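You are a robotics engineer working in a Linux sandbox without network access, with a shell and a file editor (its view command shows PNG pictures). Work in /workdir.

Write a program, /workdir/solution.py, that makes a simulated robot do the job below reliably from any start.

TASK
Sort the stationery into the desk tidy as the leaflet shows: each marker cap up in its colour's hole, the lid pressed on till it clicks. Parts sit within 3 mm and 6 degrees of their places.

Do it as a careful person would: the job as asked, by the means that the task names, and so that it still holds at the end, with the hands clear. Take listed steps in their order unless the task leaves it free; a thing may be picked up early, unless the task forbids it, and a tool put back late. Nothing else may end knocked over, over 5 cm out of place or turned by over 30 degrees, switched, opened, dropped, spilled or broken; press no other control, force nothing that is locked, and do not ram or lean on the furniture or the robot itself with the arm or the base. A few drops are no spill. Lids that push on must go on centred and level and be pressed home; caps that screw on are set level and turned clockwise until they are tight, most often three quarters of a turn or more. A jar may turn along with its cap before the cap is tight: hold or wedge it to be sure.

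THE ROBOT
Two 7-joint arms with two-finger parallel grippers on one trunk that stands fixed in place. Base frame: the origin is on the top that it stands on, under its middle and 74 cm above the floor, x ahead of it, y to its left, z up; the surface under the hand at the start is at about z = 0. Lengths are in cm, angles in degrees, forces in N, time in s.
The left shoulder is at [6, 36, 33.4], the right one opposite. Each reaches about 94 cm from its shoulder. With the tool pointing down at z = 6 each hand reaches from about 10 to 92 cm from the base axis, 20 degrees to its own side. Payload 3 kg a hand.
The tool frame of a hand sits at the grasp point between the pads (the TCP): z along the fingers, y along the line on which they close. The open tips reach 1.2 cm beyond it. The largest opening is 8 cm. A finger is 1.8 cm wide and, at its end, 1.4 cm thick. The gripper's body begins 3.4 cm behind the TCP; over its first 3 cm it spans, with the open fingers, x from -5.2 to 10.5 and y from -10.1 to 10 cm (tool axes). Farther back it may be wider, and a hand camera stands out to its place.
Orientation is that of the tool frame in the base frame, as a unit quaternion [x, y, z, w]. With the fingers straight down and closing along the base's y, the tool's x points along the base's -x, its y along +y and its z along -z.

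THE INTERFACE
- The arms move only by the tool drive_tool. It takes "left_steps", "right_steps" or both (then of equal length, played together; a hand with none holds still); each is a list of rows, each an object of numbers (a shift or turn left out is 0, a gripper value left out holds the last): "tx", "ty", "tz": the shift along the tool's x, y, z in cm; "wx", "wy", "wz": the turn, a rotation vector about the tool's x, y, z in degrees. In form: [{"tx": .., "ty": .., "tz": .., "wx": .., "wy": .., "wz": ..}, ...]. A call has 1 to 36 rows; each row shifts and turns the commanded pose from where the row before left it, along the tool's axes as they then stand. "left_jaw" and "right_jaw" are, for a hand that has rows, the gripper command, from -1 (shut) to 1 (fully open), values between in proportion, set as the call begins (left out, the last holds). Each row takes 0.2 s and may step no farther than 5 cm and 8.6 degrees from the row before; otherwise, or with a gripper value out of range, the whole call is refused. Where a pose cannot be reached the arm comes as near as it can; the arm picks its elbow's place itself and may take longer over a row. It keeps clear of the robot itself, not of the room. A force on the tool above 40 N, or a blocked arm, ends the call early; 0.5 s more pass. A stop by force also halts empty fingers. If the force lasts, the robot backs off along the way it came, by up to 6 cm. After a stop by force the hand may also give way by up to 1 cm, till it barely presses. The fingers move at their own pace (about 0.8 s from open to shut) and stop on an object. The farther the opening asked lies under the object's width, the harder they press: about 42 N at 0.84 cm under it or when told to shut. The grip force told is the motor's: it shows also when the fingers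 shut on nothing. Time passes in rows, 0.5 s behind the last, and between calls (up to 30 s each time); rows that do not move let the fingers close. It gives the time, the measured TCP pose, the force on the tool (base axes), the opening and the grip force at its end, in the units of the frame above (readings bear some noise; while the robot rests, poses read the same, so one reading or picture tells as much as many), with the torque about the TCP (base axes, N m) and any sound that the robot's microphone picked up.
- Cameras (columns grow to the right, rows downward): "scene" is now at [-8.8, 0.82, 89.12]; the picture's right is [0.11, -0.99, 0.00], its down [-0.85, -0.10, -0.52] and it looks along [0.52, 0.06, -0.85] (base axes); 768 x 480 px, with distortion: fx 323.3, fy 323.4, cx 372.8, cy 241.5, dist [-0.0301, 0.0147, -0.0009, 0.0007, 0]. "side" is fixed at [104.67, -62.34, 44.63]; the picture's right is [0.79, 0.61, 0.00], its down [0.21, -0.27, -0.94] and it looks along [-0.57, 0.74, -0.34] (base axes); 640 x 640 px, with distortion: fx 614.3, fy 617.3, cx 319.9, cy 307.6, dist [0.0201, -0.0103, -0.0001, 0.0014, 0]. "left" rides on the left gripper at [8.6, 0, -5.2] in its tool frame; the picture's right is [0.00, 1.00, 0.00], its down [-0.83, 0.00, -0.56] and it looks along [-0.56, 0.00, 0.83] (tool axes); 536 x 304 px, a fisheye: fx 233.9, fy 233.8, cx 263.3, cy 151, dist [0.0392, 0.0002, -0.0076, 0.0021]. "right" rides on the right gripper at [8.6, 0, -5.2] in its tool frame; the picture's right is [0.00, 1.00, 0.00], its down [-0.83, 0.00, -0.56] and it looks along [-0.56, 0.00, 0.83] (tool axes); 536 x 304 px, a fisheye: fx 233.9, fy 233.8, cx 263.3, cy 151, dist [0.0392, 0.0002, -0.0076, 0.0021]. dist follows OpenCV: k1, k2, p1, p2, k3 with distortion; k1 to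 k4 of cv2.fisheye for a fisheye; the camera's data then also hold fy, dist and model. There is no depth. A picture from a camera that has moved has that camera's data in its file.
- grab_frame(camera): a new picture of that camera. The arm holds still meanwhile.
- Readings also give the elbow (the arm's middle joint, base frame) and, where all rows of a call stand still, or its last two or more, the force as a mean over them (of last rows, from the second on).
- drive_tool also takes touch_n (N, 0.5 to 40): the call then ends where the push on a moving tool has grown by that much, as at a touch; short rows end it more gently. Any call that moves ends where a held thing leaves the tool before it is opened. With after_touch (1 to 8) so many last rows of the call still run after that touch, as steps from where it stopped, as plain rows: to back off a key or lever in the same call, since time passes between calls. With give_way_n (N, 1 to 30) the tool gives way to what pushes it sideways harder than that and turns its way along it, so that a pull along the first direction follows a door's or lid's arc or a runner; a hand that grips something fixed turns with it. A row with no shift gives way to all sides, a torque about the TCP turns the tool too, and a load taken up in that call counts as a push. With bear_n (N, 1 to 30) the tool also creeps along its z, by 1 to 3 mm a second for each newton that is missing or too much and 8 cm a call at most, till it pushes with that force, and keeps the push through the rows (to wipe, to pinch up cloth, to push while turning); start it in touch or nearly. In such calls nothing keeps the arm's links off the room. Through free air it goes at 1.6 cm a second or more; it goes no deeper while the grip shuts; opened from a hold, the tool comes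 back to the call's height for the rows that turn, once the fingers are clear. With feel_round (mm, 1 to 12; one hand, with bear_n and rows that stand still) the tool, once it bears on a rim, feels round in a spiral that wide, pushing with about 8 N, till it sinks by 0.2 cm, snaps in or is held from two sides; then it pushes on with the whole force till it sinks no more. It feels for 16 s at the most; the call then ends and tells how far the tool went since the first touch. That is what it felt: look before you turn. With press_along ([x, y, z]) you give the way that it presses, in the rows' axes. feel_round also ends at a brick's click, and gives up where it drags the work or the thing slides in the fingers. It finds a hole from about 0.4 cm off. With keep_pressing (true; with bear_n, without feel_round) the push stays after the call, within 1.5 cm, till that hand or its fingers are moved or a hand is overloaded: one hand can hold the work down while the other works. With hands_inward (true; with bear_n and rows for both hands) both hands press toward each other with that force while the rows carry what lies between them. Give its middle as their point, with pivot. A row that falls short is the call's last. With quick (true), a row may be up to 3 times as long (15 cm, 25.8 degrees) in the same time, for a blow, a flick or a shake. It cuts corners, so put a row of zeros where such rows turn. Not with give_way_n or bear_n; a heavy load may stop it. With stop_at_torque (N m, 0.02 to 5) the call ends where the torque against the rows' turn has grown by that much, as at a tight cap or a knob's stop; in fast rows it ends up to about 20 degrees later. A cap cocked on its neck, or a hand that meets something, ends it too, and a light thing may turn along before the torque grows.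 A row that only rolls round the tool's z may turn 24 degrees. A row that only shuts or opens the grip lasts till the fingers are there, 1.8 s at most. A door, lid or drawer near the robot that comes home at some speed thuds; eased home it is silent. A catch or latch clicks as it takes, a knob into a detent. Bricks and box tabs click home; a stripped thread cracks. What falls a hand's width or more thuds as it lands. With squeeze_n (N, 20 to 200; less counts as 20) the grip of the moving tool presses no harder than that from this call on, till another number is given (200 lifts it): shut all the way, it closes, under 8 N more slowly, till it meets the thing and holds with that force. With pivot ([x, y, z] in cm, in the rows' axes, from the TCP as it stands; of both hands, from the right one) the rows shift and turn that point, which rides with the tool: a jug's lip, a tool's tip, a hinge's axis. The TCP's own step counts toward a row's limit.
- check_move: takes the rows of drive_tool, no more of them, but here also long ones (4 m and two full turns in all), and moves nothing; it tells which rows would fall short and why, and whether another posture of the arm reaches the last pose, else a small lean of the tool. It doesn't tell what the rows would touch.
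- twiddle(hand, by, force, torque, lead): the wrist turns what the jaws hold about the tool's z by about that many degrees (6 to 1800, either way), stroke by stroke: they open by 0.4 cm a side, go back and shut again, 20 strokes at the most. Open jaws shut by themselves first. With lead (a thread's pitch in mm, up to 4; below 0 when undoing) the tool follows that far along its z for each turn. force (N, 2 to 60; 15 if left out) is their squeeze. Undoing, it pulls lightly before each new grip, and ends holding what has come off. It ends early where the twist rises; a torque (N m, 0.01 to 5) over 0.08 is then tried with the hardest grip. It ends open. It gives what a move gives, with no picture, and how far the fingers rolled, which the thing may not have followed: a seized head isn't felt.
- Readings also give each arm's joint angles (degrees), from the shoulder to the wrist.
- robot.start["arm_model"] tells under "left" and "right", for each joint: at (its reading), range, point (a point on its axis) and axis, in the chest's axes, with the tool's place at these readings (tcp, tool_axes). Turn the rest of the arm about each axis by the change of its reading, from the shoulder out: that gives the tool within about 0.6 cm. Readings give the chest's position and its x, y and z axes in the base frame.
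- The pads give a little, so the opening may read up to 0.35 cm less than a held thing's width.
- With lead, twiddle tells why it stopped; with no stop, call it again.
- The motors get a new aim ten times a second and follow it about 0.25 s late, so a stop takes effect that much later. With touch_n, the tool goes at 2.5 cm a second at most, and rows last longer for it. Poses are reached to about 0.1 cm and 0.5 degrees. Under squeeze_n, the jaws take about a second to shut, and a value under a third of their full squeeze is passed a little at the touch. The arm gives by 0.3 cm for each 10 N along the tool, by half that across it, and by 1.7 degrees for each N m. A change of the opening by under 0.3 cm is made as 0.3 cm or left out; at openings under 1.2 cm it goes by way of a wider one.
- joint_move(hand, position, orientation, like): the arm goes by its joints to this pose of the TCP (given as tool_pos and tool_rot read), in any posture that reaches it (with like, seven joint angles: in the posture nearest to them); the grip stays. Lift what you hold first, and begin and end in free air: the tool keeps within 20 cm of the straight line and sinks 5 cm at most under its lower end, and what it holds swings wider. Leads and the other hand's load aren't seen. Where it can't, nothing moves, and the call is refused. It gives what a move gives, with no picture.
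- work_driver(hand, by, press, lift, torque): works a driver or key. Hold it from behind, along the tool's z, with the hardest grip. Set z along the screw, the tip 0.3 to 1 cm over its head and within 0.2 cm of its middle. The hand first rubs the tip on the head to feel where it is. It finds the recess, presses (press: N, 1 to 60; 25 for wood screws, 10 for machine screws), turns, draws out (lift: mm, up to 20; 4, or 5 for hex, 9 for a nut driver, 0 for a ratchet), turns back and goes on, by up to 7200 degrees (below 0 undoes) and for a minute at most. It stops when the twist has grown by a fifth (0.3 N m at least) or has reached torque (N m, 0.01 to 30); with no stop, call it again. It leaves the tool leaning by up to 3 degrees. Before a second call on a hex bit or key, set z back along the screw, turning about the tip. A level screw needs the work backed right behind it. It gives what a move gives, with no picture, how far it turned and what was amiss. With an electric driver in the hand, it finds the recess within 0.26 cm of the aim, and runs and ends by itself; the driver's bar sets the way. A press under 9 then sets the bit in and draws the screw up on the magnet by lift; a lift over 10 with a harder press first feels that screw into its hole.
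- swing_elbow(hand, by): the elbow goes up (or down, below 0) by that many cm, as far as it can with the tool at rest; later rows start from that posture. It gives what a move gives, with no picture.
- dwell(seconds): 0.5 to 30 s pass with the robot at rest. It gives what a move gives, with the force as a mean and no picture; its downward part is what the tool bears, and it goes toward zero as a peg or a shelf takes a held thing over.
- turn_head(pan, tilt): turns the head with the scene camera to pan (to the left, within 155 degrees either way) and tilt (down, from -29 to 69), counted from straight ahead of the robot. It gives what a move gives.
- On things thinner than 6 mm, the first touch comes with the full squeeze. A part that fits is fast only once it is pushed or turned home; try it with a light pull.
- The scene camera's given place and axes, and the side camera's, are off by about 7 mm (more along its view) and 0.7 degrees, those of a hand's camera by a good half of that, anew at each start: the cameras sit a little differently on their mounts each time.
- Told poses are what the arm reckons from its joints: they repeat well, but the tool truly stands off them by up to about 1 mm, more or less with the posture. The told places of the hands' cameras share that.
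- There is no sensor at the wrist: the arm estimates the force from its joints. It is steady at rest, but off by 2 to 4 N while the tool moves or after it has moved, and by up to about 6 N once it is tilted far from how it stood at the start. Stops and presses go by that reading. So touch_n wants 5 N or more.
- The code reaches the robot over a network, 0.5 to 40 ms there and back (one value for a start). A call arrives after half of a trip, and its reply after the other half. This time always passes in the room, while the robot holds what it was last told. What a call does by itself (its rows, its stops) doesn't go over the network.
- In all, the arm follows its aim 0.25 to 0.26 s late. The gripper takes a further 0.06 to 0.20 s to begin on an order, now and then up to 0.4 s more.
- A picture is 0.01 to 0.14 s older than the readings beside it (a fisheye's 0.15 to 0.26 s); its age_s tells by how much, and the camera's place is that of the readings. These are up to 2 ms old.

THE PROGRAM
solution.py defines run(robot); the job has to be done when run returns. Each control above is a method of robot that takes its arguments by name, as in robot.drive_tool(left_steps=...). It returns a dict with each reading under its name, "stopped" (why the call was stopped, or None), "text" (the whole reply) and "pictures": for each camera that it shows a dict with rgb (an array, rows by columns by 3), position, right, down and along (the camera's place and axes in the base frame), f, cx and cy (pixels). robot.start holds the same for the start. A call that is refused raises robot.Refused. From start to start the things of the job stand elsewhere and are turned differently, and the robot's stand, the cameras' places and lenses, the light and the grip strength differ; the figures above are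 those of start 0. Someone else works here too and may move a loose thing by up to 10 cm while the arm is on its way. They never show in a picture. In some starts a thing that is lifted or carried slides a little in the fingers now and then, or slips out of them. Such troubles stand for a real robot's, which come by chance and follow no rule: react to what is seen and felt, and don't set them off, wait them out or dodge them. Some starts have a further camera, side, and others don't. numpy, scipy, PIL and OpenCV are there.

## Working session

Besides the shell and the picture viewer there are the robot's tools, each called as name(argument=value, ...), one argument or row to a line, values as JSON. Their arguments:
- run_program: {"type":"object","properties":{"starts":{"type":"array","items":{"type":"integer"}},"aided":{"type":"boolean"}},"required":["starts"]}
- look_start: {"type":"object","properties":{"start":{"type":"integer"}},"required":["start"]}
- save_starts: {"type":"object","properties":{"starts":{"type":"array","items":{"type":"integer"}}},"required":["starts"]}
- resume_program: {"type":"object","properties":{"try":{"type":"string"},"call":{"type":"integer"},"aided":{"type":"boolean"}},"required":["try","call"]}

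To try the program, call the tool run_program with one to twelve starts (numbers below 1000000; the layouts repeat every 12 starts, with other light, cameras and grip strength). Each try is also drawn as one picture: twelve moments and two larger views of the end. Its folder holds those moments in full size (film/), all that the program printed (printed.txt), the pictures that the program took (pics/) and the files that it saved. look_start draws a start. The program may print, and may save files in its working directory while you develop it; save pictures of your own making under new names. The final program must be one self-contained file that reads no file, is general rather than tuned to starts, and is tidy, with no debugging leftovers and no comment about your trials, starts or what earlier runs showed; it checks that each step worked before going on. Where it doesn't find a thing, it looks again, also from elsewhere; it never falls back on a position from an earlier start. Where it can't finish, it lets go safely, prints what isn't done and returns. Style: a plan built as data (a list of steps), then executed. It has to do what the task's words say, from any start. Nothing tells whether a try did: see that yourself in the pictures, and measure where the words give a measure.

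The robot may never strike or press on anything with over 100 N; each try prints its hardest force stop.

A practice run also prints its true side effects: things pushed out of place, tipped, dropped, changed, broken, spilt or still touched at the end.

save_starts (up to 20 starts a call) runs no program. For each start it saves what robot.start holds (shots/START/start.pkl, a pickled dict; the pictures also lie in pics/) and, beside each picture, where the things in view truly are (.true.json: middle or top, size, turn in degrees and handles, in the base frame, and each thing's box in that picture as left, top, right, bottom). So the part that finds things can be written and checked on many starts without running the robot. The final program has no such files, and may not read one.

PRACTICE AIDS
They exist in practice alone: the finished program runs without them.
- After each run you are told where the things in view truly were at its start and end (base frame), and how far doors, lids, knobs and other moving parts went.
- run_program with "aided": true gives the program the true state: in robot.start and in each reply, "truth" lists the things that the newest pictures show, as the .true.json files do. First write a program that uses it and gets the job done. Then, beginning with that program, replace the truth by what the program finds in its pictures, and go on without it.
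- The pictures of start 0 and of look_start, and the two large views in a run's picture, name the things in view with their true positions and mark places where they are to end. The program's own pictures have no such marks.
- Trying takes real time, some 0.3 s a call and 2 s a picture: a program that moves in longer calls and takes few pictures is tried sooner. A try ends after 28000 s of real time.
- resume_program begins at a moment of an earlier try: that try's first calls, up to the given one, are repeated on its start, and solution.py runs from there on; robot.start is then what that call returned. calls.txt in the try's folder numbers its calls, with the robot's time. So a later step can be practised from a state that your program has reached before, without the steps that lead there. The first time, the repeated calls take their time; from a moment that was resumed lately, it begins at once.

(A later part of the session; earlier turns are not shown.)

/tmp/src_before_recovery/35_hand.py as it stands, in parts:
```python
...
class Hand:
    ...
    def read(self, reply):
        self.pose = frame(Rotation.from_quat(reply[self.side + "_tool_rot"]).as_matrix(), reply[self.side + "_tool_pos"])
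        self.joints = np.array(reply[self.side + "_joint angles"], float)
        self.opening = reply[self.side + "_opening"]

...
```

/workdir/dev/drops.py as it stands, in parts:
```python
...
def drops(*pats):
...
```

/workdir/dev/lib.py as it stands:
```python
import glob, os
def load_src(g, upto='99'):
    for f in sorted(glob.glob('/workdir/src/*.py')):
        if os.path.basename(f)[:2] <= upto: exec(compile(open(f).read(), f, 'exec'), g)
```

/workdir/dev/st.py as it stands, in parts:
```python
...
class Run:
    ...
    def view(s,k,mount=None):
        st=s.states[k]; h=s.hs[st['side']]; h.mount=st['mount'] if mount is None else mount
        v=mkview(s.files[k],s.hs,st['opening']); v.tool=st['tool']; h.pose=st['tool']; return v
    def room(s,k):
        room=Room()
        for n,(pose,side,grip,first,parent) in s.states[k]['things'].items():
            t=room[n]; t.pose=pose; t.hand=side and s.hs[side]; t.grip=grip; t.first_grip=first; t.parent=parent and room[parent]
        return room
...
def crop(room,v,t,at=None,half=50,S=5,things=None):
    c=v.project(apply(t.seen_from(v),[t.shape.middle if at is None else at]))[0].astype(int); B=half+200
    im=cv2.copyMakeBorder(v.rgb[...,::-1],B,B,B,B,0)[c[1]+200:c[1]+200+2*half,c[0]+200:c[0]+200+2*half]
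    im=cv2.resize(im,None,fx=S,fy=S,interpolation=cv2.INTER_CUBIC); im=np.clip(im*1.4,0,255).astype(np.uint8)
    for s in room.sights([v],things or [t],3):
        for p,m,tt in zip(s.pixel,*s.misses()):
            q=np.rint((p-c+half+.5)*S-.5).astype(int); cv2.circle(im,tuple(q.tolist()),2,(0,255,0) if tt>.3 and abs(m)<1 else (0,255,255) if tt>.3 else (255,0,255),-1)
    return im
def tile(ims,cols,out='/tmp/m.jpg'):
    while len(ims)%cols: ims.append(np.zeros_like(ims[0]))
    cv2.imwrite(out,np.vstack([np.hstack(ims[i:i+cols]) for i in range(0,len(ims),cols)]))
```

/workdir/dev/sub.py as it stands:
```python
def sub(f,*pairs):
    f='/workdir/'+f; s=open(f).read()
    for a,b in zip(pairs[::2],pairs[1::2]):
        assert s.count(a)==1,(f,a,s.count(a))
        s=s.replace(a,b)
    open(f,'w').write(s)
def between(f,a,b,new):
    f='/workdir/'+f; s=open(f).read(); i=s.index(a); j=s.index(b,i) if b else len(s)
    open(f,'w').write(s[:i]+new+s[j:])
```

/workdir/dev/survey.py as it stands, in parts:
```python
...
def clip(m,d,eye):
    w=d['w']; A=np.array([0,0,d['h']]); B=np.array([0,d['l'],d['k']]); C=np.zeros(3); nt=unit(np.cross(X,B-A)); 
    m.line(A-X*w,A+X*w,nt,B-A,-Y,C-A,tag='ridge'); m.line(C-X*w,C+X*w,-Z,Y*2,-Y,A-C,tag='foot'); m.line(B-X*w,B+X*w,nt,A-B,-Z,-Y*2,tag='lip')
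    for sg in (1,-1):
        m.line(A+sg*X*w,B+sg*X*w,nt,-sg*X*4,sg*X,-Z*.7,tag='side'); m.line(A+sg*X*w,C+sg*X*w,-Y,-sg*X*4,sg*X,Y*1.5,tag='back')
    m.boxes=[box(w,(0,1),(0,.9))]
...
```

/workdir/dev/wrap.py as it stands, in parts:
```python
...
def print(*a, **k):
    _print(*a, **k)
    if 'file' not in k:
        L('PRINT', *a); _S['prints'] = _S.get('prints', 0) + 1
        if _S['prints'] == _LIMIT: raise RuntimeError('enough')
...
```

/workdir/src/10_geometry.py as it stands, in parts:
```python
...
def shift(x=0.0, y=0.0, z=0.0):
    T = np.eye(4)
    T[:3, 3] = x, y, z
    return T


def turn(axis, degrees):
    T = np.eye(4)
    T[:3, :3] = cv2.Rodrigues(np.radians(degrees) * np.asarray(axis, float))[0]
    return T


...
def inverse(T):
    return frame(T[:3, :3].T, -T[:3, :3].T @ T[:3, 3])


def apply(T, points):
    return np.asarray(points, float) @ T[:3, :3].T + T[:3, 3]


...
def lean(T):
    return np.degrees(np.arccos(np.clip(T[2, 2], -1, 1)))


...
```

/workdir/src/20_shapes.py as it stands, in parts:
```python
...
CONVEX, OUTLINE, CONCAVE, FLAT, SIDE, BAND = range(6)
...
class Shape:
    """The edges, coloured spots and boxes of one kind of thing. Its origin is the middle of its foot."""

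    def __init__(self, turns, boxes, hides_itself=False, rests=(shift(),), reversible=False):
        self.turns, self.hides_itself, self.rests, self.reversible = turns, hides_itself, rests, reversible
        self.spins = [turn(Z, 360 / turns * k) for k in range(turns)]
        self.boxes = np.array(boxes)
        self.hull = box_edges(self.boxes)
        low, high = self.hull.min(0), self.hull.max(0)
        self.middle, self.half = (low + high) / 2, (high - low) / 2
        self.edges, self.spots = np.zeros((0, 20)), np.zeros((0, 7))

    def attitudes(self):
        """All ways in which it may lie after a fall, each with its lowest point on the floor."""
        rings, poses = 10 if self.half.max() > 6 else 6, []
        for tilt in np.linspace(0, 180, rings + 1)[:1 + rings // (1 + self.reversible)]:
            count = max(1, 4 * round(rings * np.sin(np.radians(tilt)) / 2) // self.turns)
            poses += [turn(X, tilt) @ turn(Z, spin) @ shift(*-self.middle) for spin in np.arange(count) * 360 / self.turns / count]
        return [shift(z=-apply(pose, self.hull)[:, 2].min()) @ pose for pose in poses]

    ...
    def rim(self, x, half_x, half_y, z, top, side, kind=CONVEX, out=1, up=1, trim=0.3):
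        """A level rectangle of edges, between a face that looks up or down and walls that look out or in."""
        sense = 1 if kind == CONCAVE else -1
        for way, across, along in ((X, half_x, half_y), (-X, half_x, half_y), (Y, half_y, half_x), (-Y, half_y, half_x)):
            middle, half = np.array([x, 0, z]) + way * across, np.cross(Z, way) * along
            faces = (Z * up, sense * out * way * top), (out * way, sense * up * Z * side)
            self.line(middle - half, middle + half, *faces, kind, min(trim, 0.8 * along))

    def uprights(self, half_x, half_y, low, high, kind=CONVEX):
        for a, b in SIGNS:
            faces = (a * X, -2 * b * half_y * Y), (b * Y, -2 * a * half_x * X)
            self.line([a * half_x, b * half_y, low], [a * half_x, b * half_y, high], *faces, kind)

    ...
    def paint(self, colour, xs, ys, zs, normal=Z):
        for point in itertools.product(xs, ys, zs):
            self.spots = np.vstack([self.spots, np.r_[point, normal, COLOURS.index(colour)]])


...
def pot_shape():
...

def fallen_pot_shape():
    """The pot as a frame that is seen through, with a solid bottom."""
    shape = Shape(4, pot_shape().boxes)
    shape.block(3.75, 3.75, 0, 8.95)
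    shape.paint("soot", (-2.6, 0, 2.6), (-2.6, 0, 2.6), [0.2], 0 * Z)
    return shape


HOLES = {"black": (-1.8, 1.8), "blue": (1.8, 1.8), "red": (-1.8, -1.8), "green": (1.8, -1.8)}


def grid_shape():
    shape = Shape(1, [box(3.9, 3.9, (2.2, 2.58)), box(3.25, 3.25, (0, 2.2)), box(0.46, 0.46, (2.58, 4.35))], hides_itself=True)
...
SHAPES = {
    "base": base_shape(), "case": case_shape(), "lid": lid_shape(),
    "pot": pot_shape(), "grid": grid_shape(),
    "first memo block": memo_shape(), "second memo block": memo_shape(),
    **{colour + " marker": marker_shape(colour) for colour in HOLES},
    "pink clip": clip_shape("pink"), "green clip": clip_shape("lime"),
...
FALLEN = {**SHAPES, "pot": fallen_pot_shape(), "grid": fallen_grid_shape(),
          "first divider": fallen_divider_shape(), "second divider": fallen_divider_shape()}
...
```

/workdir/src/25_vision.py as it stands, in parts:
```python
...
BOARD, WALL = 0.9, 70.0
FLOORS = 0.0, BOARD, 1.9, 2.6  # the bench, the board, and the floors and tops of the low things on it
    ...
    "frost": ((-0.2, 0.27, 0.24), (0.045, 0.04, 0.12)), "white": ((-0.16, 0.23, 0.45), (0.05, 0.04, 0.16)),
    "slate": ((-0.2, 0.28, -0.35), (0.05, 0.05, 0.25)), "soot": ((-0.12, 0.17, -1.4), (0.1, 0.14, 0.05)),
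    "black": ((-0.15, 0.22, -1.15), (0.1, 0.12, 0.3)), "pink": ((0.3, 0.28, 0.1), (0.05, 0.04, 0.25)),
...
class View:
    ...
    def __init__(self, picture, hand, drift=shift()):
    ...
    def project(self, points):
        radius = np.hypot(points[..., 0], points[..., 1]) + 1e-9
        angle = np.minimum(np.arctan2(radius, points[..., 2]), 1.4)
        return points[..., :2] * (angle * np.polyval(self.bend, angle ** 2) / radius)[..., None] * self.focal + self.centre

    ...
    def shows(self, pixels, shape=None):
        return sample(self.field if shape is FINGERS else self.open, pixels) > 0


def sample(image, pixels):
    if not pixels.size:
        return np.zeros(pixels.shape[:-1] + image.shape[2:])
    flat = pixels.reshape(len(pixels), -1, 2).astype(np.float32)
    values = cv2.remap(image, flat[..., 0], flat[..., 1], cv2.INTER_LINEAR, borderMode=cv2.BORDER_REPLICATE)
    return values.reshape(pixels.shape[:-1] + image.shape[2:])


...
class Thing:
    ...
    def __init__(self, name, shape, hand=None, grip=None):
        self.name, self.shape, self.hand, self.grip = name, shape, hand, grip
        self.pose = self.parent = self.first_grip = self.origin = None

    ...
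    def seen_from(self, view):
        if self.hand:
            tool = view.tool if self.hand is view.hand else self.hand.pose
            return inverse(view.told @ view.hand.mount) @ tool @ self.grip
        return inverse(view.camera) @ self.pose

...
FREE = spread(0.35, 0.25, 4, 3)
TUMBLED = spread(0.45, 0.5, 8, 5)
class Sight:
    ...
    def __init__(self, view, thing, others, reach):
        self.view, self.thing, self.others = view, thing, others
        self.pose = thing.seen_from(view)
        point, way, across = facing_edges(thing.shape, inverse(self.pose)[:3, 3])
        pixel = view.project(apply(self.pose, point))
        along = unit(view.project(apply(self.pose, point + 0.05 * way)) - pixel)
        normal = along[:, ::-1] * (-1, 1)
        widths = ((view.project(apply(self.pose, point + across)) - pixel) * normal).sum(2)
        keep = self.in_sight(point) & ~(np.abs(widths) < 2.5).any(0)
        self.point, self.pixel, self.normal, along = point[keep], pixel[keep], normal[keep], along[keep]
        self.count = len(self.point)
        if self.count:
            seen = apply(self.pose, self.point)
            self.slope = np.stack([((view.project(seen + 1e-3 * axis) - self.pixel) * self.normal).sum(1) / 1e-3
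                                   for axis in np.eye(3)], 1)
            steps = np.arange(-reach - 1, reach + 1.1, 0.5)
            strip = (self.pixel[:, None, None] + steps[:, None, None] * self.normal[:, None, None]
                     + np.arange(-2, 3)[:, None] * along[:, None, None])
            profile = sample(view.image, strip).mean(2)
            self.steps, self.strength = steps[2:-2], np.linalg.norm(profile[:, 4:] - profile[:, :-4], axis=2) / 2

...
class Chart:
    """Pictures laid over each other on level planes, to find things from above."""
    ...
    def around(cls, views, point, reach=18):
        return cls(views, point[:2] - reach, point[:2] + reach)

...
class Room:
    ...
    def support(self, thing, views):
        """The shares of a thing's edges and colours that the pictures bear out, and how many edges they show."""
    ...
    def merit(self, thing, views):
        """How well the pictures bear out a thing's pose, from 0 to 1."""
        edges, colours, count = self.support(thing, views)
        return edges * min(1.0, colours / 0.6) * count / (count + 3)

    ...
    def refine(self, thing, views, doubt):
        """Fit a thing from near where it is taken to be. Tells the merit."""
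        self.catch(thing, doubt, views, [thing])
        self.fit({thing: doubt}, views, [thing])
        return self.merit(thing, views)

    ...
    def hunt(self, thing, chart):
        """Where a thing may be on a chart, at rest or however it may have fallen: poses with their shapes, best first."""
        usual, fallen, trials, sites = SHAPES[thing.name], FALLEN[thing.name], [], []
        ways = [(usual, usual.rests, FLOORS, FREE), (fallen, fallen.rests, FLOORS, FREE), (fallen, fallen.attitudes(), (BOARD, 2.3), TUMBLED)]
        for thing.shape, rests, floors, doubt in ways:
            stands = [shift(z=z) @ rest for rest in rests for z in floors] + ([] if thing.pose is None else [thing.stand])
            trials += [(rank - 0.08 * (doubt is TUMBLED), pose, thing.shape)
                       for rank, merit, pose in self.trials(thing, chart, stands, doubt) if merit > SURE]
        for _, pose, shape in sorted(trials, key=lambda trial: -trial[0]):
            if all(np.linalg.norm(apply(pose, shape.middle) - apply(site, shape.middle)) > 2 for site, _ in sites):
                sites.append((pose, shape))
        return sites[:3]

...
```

View /tmp/m.jpg

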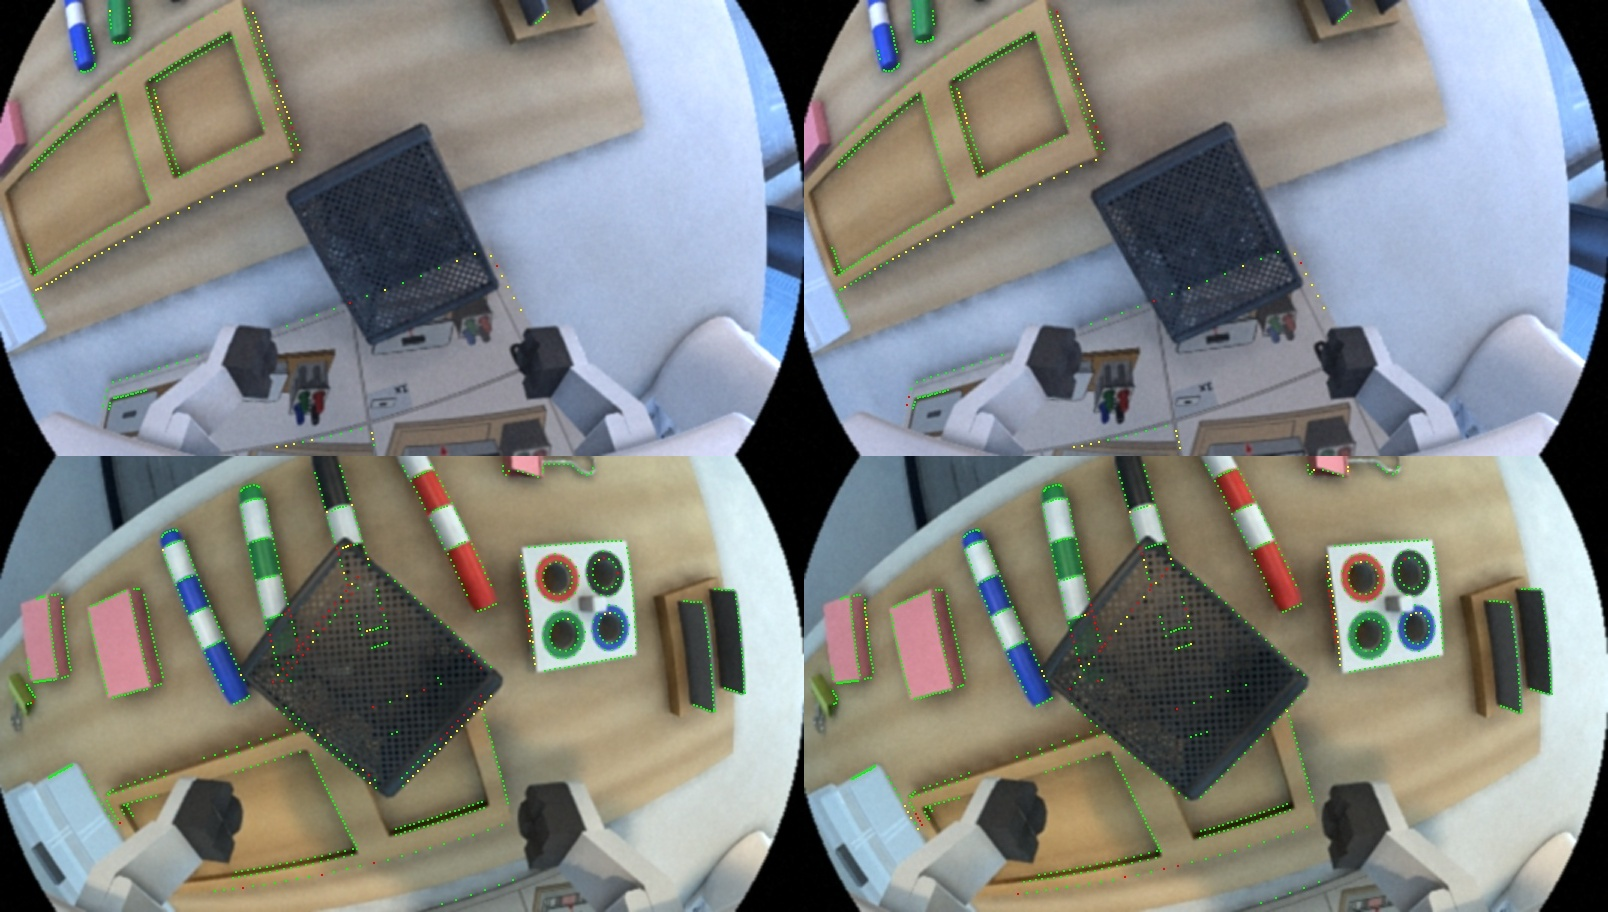

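```bash
cd /workdir && cat dev/off.py && cat > dev/t32.py <<'E'
__name__='x'
exec(open('/workdir/dev/drops.py').read())
D=[d for d in drops('019','020','021','022') if d['name']=='pot']
for d in D: print(d['run'],d['call'],d['truth'] and {k:d['truth'][k] for k in ('centre','yaw','tilt')},d['ks'])
print(D[-1]['truth'])
E
OMP_NUM_THREADS=1 python3 dev/t32.py
```

```text
import sys,glob,json,pickle,time,os
sys.path.insert(0,'/workdir/dev')
from lib import load_src
load_src(globals(),'29')
np.set_printoptions(precision=2,suppress=True,linewidth=200)
MOUNT0=frame(Rotation.from_matrix(np.array([[0,1,0],[-.8268,0,-.5625],[-.5625,0,.8268]]).T).as_matrix(),[8.63,0,-5.22])
class H:
    def __init__(s,side): s.side=side; s.mount=np.eye(4); s.opening=8; s.fingers=Thing('fingers',FINGERS,s,np.eye(4))
    def nudge(s,t): s.mount=s.mount@from_twist(t)
def mkview(f,hands,opening=8):
    d=json.load(open(f[:-4]+'.json')); d['rgb']=cv2.imread(f)[...,::-1].copy(); h=hands[f.split('_')[-1][:-4]]
    h.pose=frame(Rotation.from_matrix(np.transpose([d['right'],d['down'],d['along']])).as_matrix(),d['position'])@inverse(MOUNT0); h.opening=opening
    v=View(d,h); v.f=f; v.rgb=d['rgb']; return v
def hands(): return dict(left=H('left'),right=H('right'))
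def truth_poses(T):
    out={}; n={'memo':0,'div':0}
    for t in T:
        nm=t['name']; c=np.array(t['centre'],float); P=shift(*c)@turn(Z,t['yaw'])
        if 'flipchart' in nm: out[nm.split()[0]+' marker']=shift(c[0],c[1],.9)@turn(Z,t['yaw'])@SHAPES['red marker'].rests[0]; continue
        k={'bamboo base':'base','mesh pot':'pot','marker grid':'grid','frosted case':'case','frosted lid':'lid','slotted block':'holder','big pink clip':'pink clip','big green clip':'green clip'}.get(nm)
        if nm=='memo block': k=('first','second')[n['memo']]+' memo block'; n['memo']+=1
        if nm=='divider': k=('first','second')[n['div']]+' divider'; n['div']+=1
        if k is None: continue
        P[2,3]=1.4 if 'divider' in k else .9; out[k]=P
    return out
def draw(room,views,out,scale=1.5,cols=3,things=None):
    ims=[]
    for v in views:
        im=cv2.resize(v.rgb[...,::-1],None,fx=scale,fy=scale,interpolation=cv2.INTER_CUBIC)
        im=np.clip(im*(150/np.percentile(im,85)),0,255).astype(np.uint8)
        for s in room.sights([v],things or room.known(),3):
            m,t=s.misses()
            for p,mm,tt in zip(s.pixel,m,t):
                c=(0,255,0) if tt>.3 and abs(mm)<1 else (0,255,255) if tt>.3 else (0,0,255)
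                q=np.rint((p+.5)*scale-.5).astype(int); im[q[1]:q[1]+2,q[0]:q[0]+2]=c
        cv2.putText(im,os.path.basename(v.f),(4,14),0,.5,(0,255,255),1); ims.append(im)
    while len(ims)%cols: ims.append(np.zeros_like(ims[0]))
    cv2.imwrite(out,np.vstack([np.hstack(ims[i:i+cols]) for i in range(0,len(ims),cols)]))
def survey_views(run,hs):
    return [mkview(f,hs) for f in sorted(glob.glob(run+'/pics/*.png')) if ('left' in f or 'right' in f) and '/000_' not in f]
019_start154 364 {'centre': [35.8, -14.2, 5.4], 'yaw': 151.0, 'tilt': 0} [58, 59, 60]
019_start157 80 {'centre': [46.7, 12.1, 5.7], 'yaw': 14.0, 'tilt': 90} [15, 16, 17]
019_start160 80 {'centre': [45.0, -3.6, 7.2], 'yaw': -175.0, 'tilt': 0} [15, 16, 17]
019_start161 80 {'centre': [46.3, 8.2, 6.3], 'yaw': -90.0, 'tilt': 98} [15, 16, 17]
022_start164 74 {'centre': [44.7, -16.4, 4.7], 'yaw': -159.0, 'tilt': 90} [15, 16, 17]
022_start165 74 {'centre': [34.5, -9.9, 4.7], 'yaw': -175.0, 'tilt': 90} [15, 16, 17]
022_start166 79 {'centre': [33.3, -16.1, 5.3], 'yaw': 157.0, 'tilt': 10} [15, 16, 17]
022_start167 74 {'centre': [50.6, -0.1, 6.5], 'yaw': -61.0, 'tilt': 91} [15, 16, 17]
{'name': 'mesh pot', 'centre': [50.6, -0.1, 6.5], 'size': [7.6, 7.6, 9.0], 'yaw': -61.0, 'tilt': 91, 'foot_top_z': [2.6, 10.3]}
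```

```bash
cd /workdir && cat > dev/t32.py <<'E'
__name__='x'
exec(open('/workdir/dev/drops.py').read())
D=[d for d in drops('019','020','021','022') if d['name']=='pot']
ims=[]
for n in (1,3,4,5,7):
    d=D[n]; c=np.array(d['truth']['centre'])
    for k in range(d['ks'][0],d['ks'][0]+6):
        v=d['r'].view(k); p=v.project(apply(inverse(v.camera),[c]))[0].astype(int); h=110; B=h+200
        im=cv2.copyMakeBorder(v.rgb[...,::-1],B,B,B,B,0)[p[1]+200:p[1]+200+2*h,p[0]+200:p[0]+200+2*h]
        im=np.clip(255*(im/255.)**.6*1.2,0,255).astype(np.uint8); im=cv2.resize(im,None,fx=1.4,fy=1.4,interpolation=cv2.INTER_CUBIC)
        cv2.putText(im,'%s %d'%(d['run'][-3:],k),(3,12),0,.45,(0,255,255),1); ims.append(im)
tile(ims,6)
E
OMP_NUM_THREADS=1 python3 dev/t32.py
```

```text
(no output)
```

View /tmp/m.jpg

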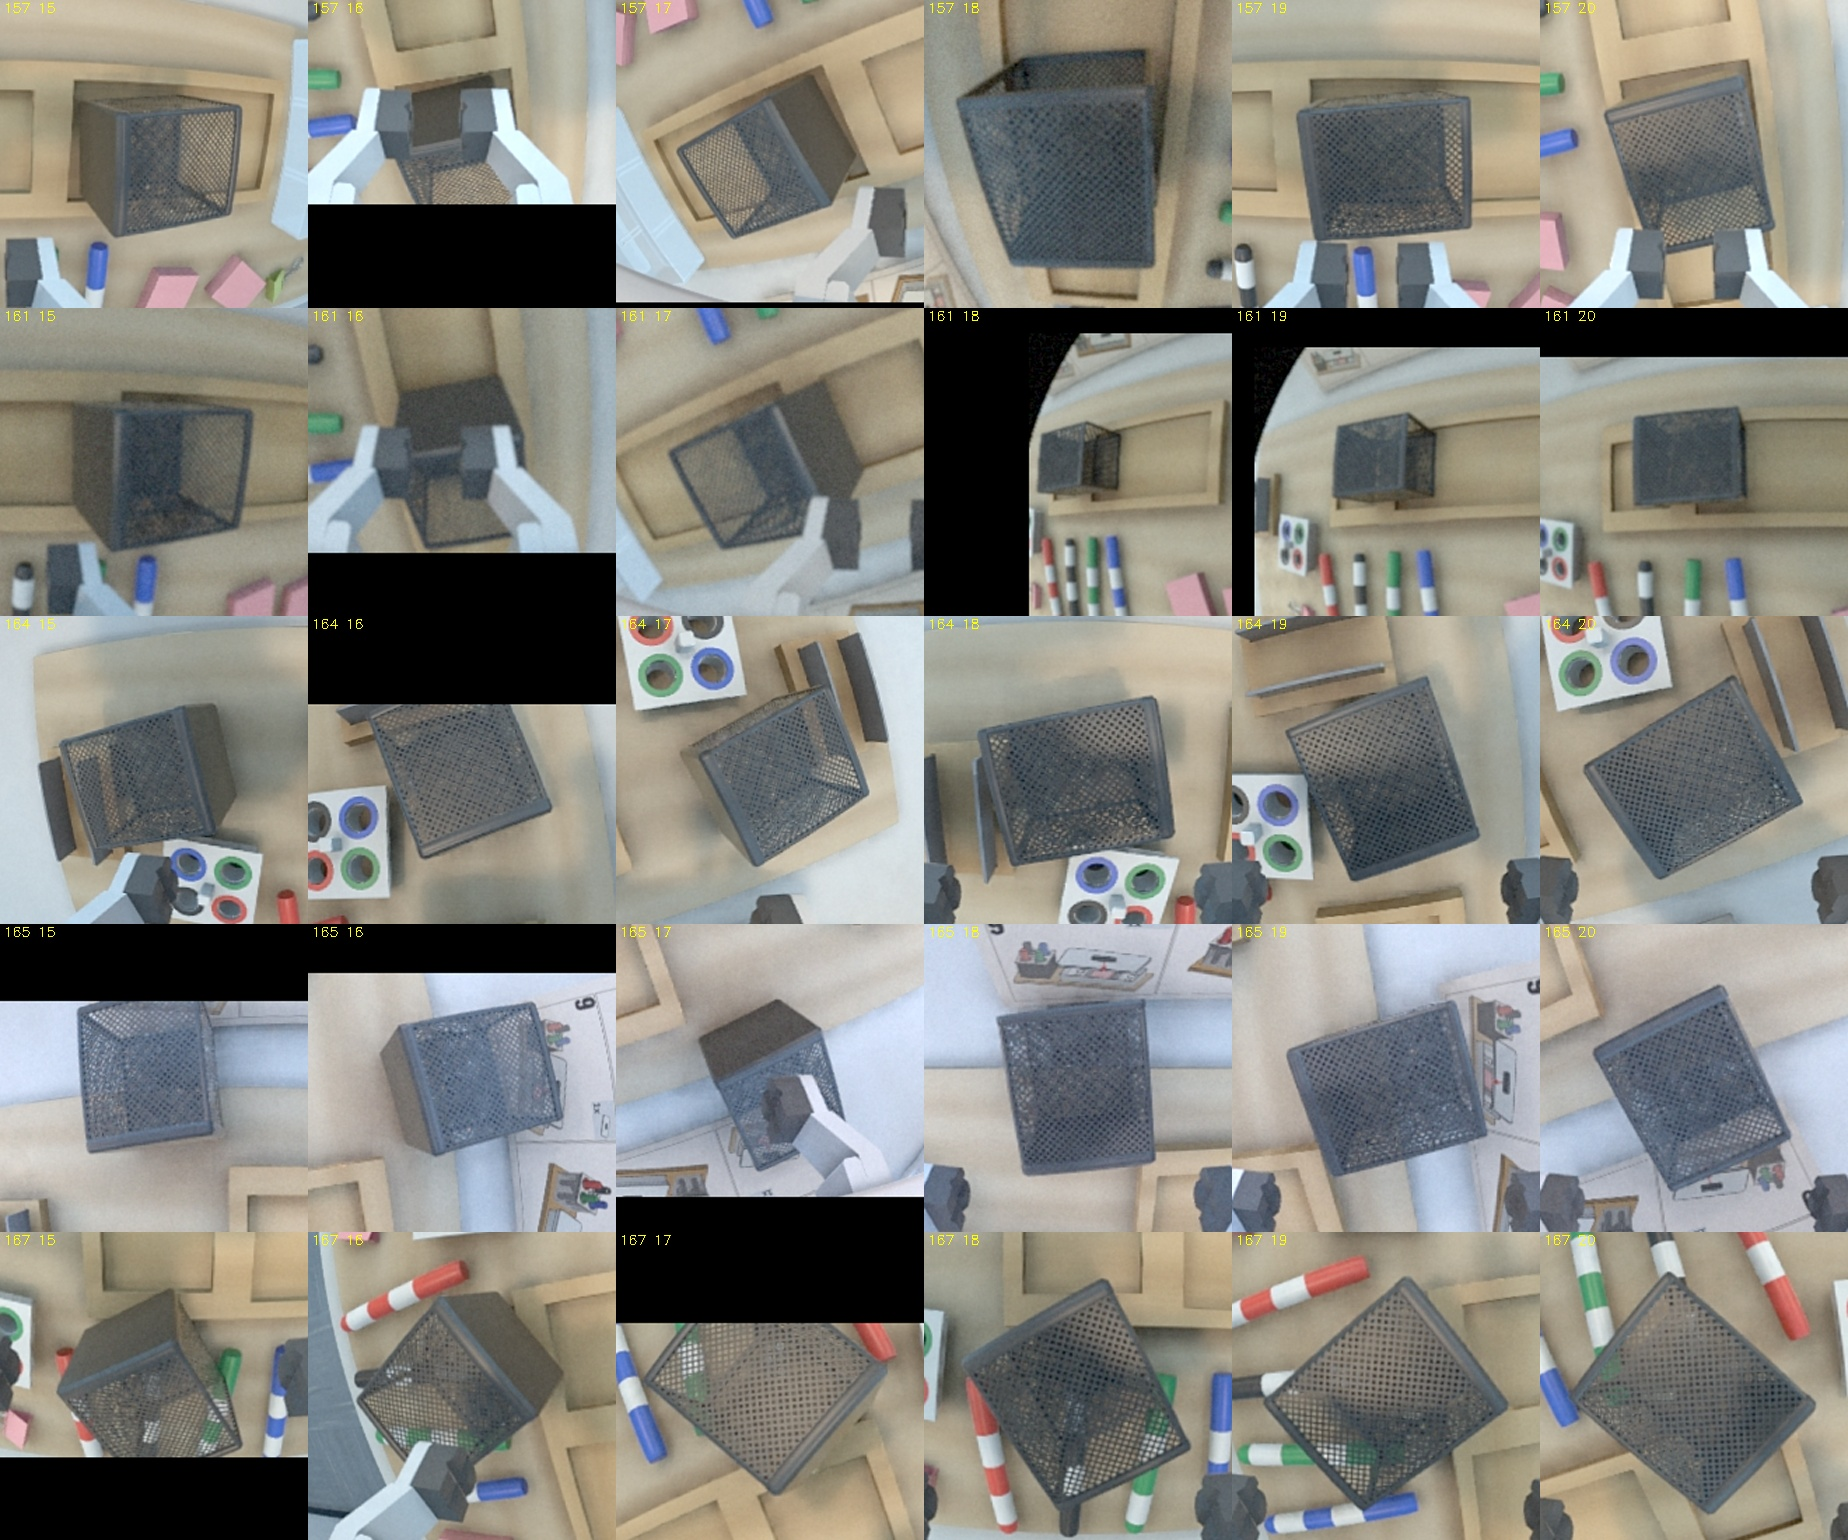

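```bash
cd /workdir && cat > /tmp/e.py <<'E'
exec(open('dev/sub.py').read())
E
cat dev/sub.py; cat > dev/t33.py <<'E'
__name__='x'
exec(open('/workdir/dev/drops.py').read())
D=[d for d in drops('019','020','021','022') if d['name']=='pot']
for n in (1,3,4,5,7):
    d=D[n]; tr=d['truth']; room=d['r'].room(d['ks'][0]); t=room['pot']; t.hand=None; t.shape=FALLEN['pot']
    far=[d['r'].view(k) for k in d['ks'][:3]]; near=[d['r'].view(k) for k in range(d['ks'][0]+3,d['ks'][0]+6)]
    best=[]
    for yaw in (0,90):
        t.pose=shift(*tr['centre'])@turn(Z,tr['yaw']+yaw)@turn(X,90)@shift(z=-4.5); room.refine(t,far+near,TUMBLED); room.refine(t,far+near,FREE); best.append((room.support(t,far+near)[0],t.pose))
    P=max(best,key=lambda b:b[0])[1]; print(d['run'],np.round([b[0] for b in best],2))
    for flip in (0,180):
        t.pose=P@shift(z=4.5)@turn(X,flip)@shift(z=-4.5)
        br=[]
        for v in far+near:
            pts=apply(t.seen_from(v),t.shape.spots[:,:3]); px=v.project(pts); ok=v.shows(px); br.append(sample(v.tints,px)[ok].mean(0) if ok.any() else np.full(3,np.nan))
        print('  flip',flip,'far',np.round(room.support(t,far),2),'near',np.round(room.support(t,near),2),np.array(br)[:,2],np.nanmean(br,0))
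    for shape in (SHAPES['pot'],FALLEN['pot']):
        t.shape=shape; r=[]
        for dx in (-.75,.75):
          for z in (0.9,1.9):
            t.pose=shift(*(apply(P,[0,0,4.5+dx])[:2]),z)@turn(Z,tr['yaw']); room.refine(t,far,FREE); a=room.support(t,far)[0]; room.refine(t,near,FREE); r.append((a,room.support(t,near)[0]))
        print('  upright',np.max(r,0))
E
OMP_NUM_THREADS=1 python3 dev/t33.py 2>&1 | grep -v -i warn
```

```text
def sub(f,*pairs):
    f='/workdir/'+f; s=open(f).read()
    for a,b in zip(pairs[::2],pairs[1::2]):
        assert s.count(a)==1,(f,a,s.count(a))
        s=s.replace(a,b)
    open(f,'w').write(s)
def between(f,a,b,new):
    f='/workdir/'+f; s=open(f).read(); i=s.index(a); j=s.index(b,i) if b else len(s)
    open(f,'w').write(s[:i]+new+s[j:])
019_start157 [0.82 0.49]
  flip 0 far [  0.87   0.18 334.  ] near [  0.76   0.47 296.  ] [-0.47 -0.42 -0.4  -1.01 -0.64 -0.65] [-0.04  0.08 -0.6 ]
  flip 180 far [  0.84   0.97 334.  ] near [  0.74   0.41 297.  ] [-0.93 -1.22 -1.03 -0.91 -1.01 -0.53] [-0.08  0.1  -0.94]
  upright [0.58 0.53]
  upright [0.78 0.73]
019_start161 [0.49 0.82]
  flip 0 far [  0.84   0.26 355.  ] near [  0.8    0.87 417.  ] [-0.59 -0.54 -0.5  -1.2  -1.13 -1.16] [-0.05  0.08 -0.85]
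  flip 180 far [  0.82   0.93 353.  ] near [  0.82   0.41 417.  ] [-0.89 -1.   -0.92 -0.87 -0.88 -0.89] [-0.1   0.16 -0.91]
  upright [0.58 0.72]
  upright [0.66 0.73]
022_start164 [0.85 0.52]
  flip 0 far [  0.82   0.22 330.  ] near [  0.88   0.31 252.  ] [-0.69 -0.64 -0.51 -1.01 -0.46 -0.69] [-0.13  0.21 -0.66]
  flip 180 far [  0.78   0.62 330.  ] near [  0.83   0.49 252.  ] [-1.   -0.87 -0.59 -0.88 -1.22 -0.84] [-0.15  0.2  -0.9 ]
  upright [0.53 0.53]
  upright [0.57 0.58]
022_start165 [0.56 0.82]
  flip 0 far [  0.84   0.51 336.  ] near [  0.79   0.22 254.  ] [-0.82 -0.64 -1.09 -1.05 -0.87 -0.66] [-0.17  0.3  -0.85]
  flip 180 far [  0.84   0.04 353.  ] near [  0.73   0.06 253.  ] [-0.41 -0.36 -0.52 -0.6  -0.67 -0.58] [-0.24  0.37 -0.52]
  upright [0.54 0.54]
  upright [0.64 0.66]
022_start167 [0.81 0.58]
  flip 0 far [  0.8    0.22 349.  ] near [  0.84   0.27 252.  ] [-0.64 -0.58 -0.49 -0.75 -0.68 -0.54] [-0.14  0.12 -0.61]
  flip 180 far [  0.76   0.66 348.  ] near [  0.75   0.26 252.  ] [-0.93 -0.93 -0.54 -0.71 -0.55 -0.96] [-0.12  0.17 -0.77]
  upright [0.69 0.69]
  upright [0.79 0.83]
```

```bash
cd /workdir && python3 - <<'E'
exec(open('dev/sub.py').read())
sub('src/20_shapes.py','''def __init__(self, turns, boxes, hides_itself=False, rests=(shift(),), reversible=False):
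        self.turns, self.hides_itself, self.rests, self.reversible = turns, hides_itself, rests, reversible
''','''def __init__(self, turns, boxes, hides_itself=False, rests=(shift(),), reversible=False, grain=2):
        self.turns, self.hides_itself, self.rests, self.reversible = turns, hides_itself, rests, reversible
        self.grain = grain  # pixels to either side over which an edge is averaged along its way
''')
sub('src/25_vision.py','np.arange(-2, 3)[:, None] * along','np.arange(-thing.shape.grain, thing.shape.grain + 1)[:, None] * along')
E
cat > dev/t33.py <<'E'
__name__='x'
exec(open('/workdir/dev/drops.py').read())
D=[d for d in drops('019','020','021','022') if d['name']=='pot']
def mk(kind,grain):
    s=Shape(4,pot_shape().boxes,grain=grain)
    s.rim(0,3.78,3.78,8.93,7,9,kind,trim=.7); s.rim(0,3.75,3.75,0,7,9,kind,up=-1,trim=.7); s.uprights(3.7,3.7,.5,8.5,kind)
    for n in (.5,-.5): s.paint("soot",(-2.6,0,2.6),(-2.6,0,2.6),[.2],n*Z)
    return s
for kind,grain in ((CONVEX,7),(OUTLINE,2),(OUTLINE,7),(OUTLINE,12)):
  print(kind,grain); shape=mk(kind,grain)
  for n in (1,3,4,5,7):
    d=D[n]; tr=d['truth']; room=d['r'].room(d['ks'][0]); t=room['pot']; t.hand=None; t.shape=shape
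    far=[d['r'].view(k) for k in d['ks'][:3]]; near=[d['r'].view(k) for k in range(d['ks'][0]+3,d['ks'][0]+6)]
    best=[]
    for yaw in (0,90):
        t.pose=shift(*tr['centre'])@turn(Z,tr['yaw']+yaw)@turn(X,90)@shift(z=-4.5); room.refine(t,far+near,TUMBLED); room.refine(t,far+near,FREE); best.append((room.support(t,far+near)[0],t.pose))
    P=max(best,key=lambda b:b[0])[1]; o=[]
    for flip in (0,180):
        t.pose=P@shift(z=4.5)@turn(X,flip)@shift(z=-4.5)
        o.append(np.round([*room.support(t,far)[:2],*room.support(t,near)[:2]],2))
    r=[]
    for dx in (-.75,.75):
          for z in (0.9,1.9):
            t.pose=shift(*(apply(P,[0,0,4.5+dx])[:2]),z)@turn(Z,tr['yaw']); room.refine(t,far,FREE); a=room.support(t,far)[0]; room.refine(t,near,FREE); r.append((a,room.support(t,near)[0]))
    print('  ',d['run'],*o,'upright',np.max(r,0))
E
OMP_NUM_THREADS=1 python3 dev/t33.py 2>&1 | grep -v -i warn
```

```text
0 7
   019_start157 [0.83 0.19 0.73 0.28] [0.82 0.96 0.65 0.37] upright [0.6  0.68]
   019_start161 [0.88 0.26 0.83 0.9 ] [0.86 0.94 0.84 0.39] upright [0.64 0.76]
   022_start164 [0.83 0.23 0.91 0.6 ] [0.82 0.6  0.8  0.59] upright [0.65 0.57]
   022_start165 [0.86 0.94 0.84 0.39] [0.85 0.05 0.76 0.6 ] upright [0.65 0.59]
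   022_start167 [0.81 0.22 0.9  0.23] [0.8  0.89 0.74 0.6 ] upright [0.79 0.79]
1 2
   019_start157 [0.88 0.18 0.75 0.33] [0.88 0.96 0.69 0.37] upright [0.75 0.72]
   019_start161 [0.9  0.27 0.9  0.89] [0.87 0.92 0.91 0.41] upright [0.7 0.8]
   022_start164 [0.86 0.23 0.92 0.6 ] [0.82 0.6  0.83 0.59] upright [0.63 0.64]
   022_start165 [0.84 0.94 0.88 0.4 ] [0.85 0.05 0.8  0.6 ] upright [0.61 0.58]
   022_start167 [0.82 0.23 0.89 0.26] [0.8  0.85 0.81 0.6 ] upright [0.74 0.82]
1 7
   019_start157 [0.87 0.18 0.75 0.33] [0.88 0.96 0.69 0.37] upright [0.74 0.68]
   019_start161 [0.89 0.27 0.89 0.89] [0.87 0.94 0.91 0.41] upright [0.7  0.77]
   022_start164 [0.85 0.23 0.91 0.6 ] [0.82 0.6  0.82 0.58] upright [0.58 0.57]
   022_start165 [0.85 0.94 0.91 0.4 ] [0.86 0.05 0.82 0.6 ] upright [0.62 0.63]
   022_start167 [0.83 0.23 0.9  0.26] [0.81 0.85 0.81 0.6 ] upright [0.75 0.79]
1 12
   019_start157 [0.87 0.18 0.75 0.33] [0.88 0.96 0.69 0.37] upright [0.75 0.74]
   019_start161 [0.9  0.27 0.89 0.89] [0.87 0.92 0.89 0.41] upright [0.7  0.73]
   022_start164 [0.87 0.23 0.91 0.6 ] [0.83 0.6  0.81 0.58] upright [0.61 0.58]
   022_start165 [0.86 0.94 0.91 0.4 ] [0.87 0.05 0.83 0.37] upright [0.62 0.6 ]
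   022_start167 [0.86 0.22 0.9  0.26] [0.84 0.85 0.81 0.6 ] upright [0.76 0.78]
```

```bash
cd /workdir && python3 - <<'E'
exec(open('dev/sub.py').read())
sub('src/20_shapes.py','''reversible=False, grain=2):''','reversible=False):','''        self.grain = grain  # pixels to either side over which an edge is averaged along its way
''','')
sub('src/25_vision.py','np.arange(-thing.shape.grain, thing.shape.grain + 1)[:, None] * along','np.arange(-2, 3)[:, None] * along',
 '"soot": ((-0.12, 0.17, -1.4)','"soot": ((-0.13, 0.18, -1.3)',
'''        ways = [(usual, usual.rests, FLOORS, FREE), (fallen, fallen.rests, FLOORS, FREE), (fallen, fallen.attitudes(), (BOARD, 2.3), TUMBLED)]
''','''        ways = [(fallen, fallen.rests, FLOORS, FREE), (fallen, fallen.attitudes(), (BOARD, 2.3), TUMBLED)]
        if usual.rests is not fallen.rests:
            ways.insert(0, (usual, usual.rests, FLOORS, FREE))
''')
between('src/20_shapes.py','def fallen_pot_shape','HOLES =','''def fallen_pot_shape():
    """The pot's outline, and its solid bottom where that is seen from outside or squarely through the mesh."""
    shape = Shape(4, pot_shape().boxes)
    shape.rim(0, 3.78, 3.78, 8.93, 7, 9, OUTLINE, trim=0.7)
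    shape.rim(0, 3.75, 3.75, 0, 7, 9, OUTLINE, up=-1, trim=0.7)
    shape.uprights(3.7, 3.7, 0.5, 8.5, OUTLINE)
    for normal in (-0.7 * Z, 0.35 * Z):
        shape.paint("soot", (-2.6, 0, 2.6), (-2.6, 0, 2.6), [0.2], normal)
    return shape


''')
E
cat > dev/t30.py <<'E'
__name__='x'
exec(open('/workdir/dev/drops.py').read())
pats=sys.argv[1].split(','); D=[d for d in drops(*pats) if any(w in d['name'] for w in sys.argv[2].split(','))]; ims=[]
for n,d in enumerate(D):
    tr=d['truth']; room=d['r'].room(d['ks'][0]); t=room[d['name']]; t.pose=t.hand=None
    vs=[d['r'].view(k) for k in d['ks'][:3]]; t0=time.time(); near=d['near']
    sites=room.hunt(t,Chart.around(vs,near)); out=[]
    close=[d['r'].view(k) for k in range(d['ks'][0]+3,d['ks'][0]+6)]
    for t.pose,t.shape in sites:
        m=room.merit(t,vs); P=t.pose; e=np.linalg.norm(t.middle-tr['centre']) if tr else -1
        out.append('%.1f l%.0f ax%s m%.2f close%.2f'%(e,lean(P),P[:3,2].round(1),m,room.refine(t,close,FREE)))
    print(n,d['run'],d['name'],'%.0fs'%(time.time()-t0),tr and 'tilt%d'%tr['tilt'],' | '.join(out),flush=True)
    if sites: t.pose,t.shape=sites[0]; ims+=[crop(room,v,t,at=[0,0,0],half=75,S=2) for v in vs]
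if ims: tile(ims,6)
E
OMP_NUM_THREADS=1 python3 dev/t30.py 019,022 pot
```

```text
0 019_start154 pot 7s tilt0 0.0 l0 ax[-0. -0.  1.] m0.92 close0.73
1 019_start157 pot 6s tilt90 1.2 l0 ax[-0. -0.  1.] m0.77 close0.75 | 2.4 l1 ax[ 0. -0.  1.] m0.60 close0.49 | 2.4 l68 ax[-0.   0.9  0.4] m0.65 close0.33
2 019_start160 pot 7s tilt0 0.1 l1 ax[0. 0. 1.] m0.90 close0.55 | 2.3 l3 ax[ 0. -0.  1.] m0.66 close0.34
3 019_start161 pot 7s tilt98 0.1 l99 ax[-0.   1.  -0.1] m0.90 close0.86
4 022_start164 pot 8s tilt90 0.1 l90 ax[-0.2  1.  -0. ] m0.62 close0.91
5 022_start165 pot 6s tilt90 0.2 l90 ax[-1.  -0.1 -0. ] m0.89 close0.91
6 022_start166 pot 7s tilt10 0.0 l10 ax[-0.2  0.   1. ] m0.92 close0.32
7 022_start167 pot 7s tilt91 1.2 l0 ax[ 0. -0.  1.] m0.71 close0.80
```

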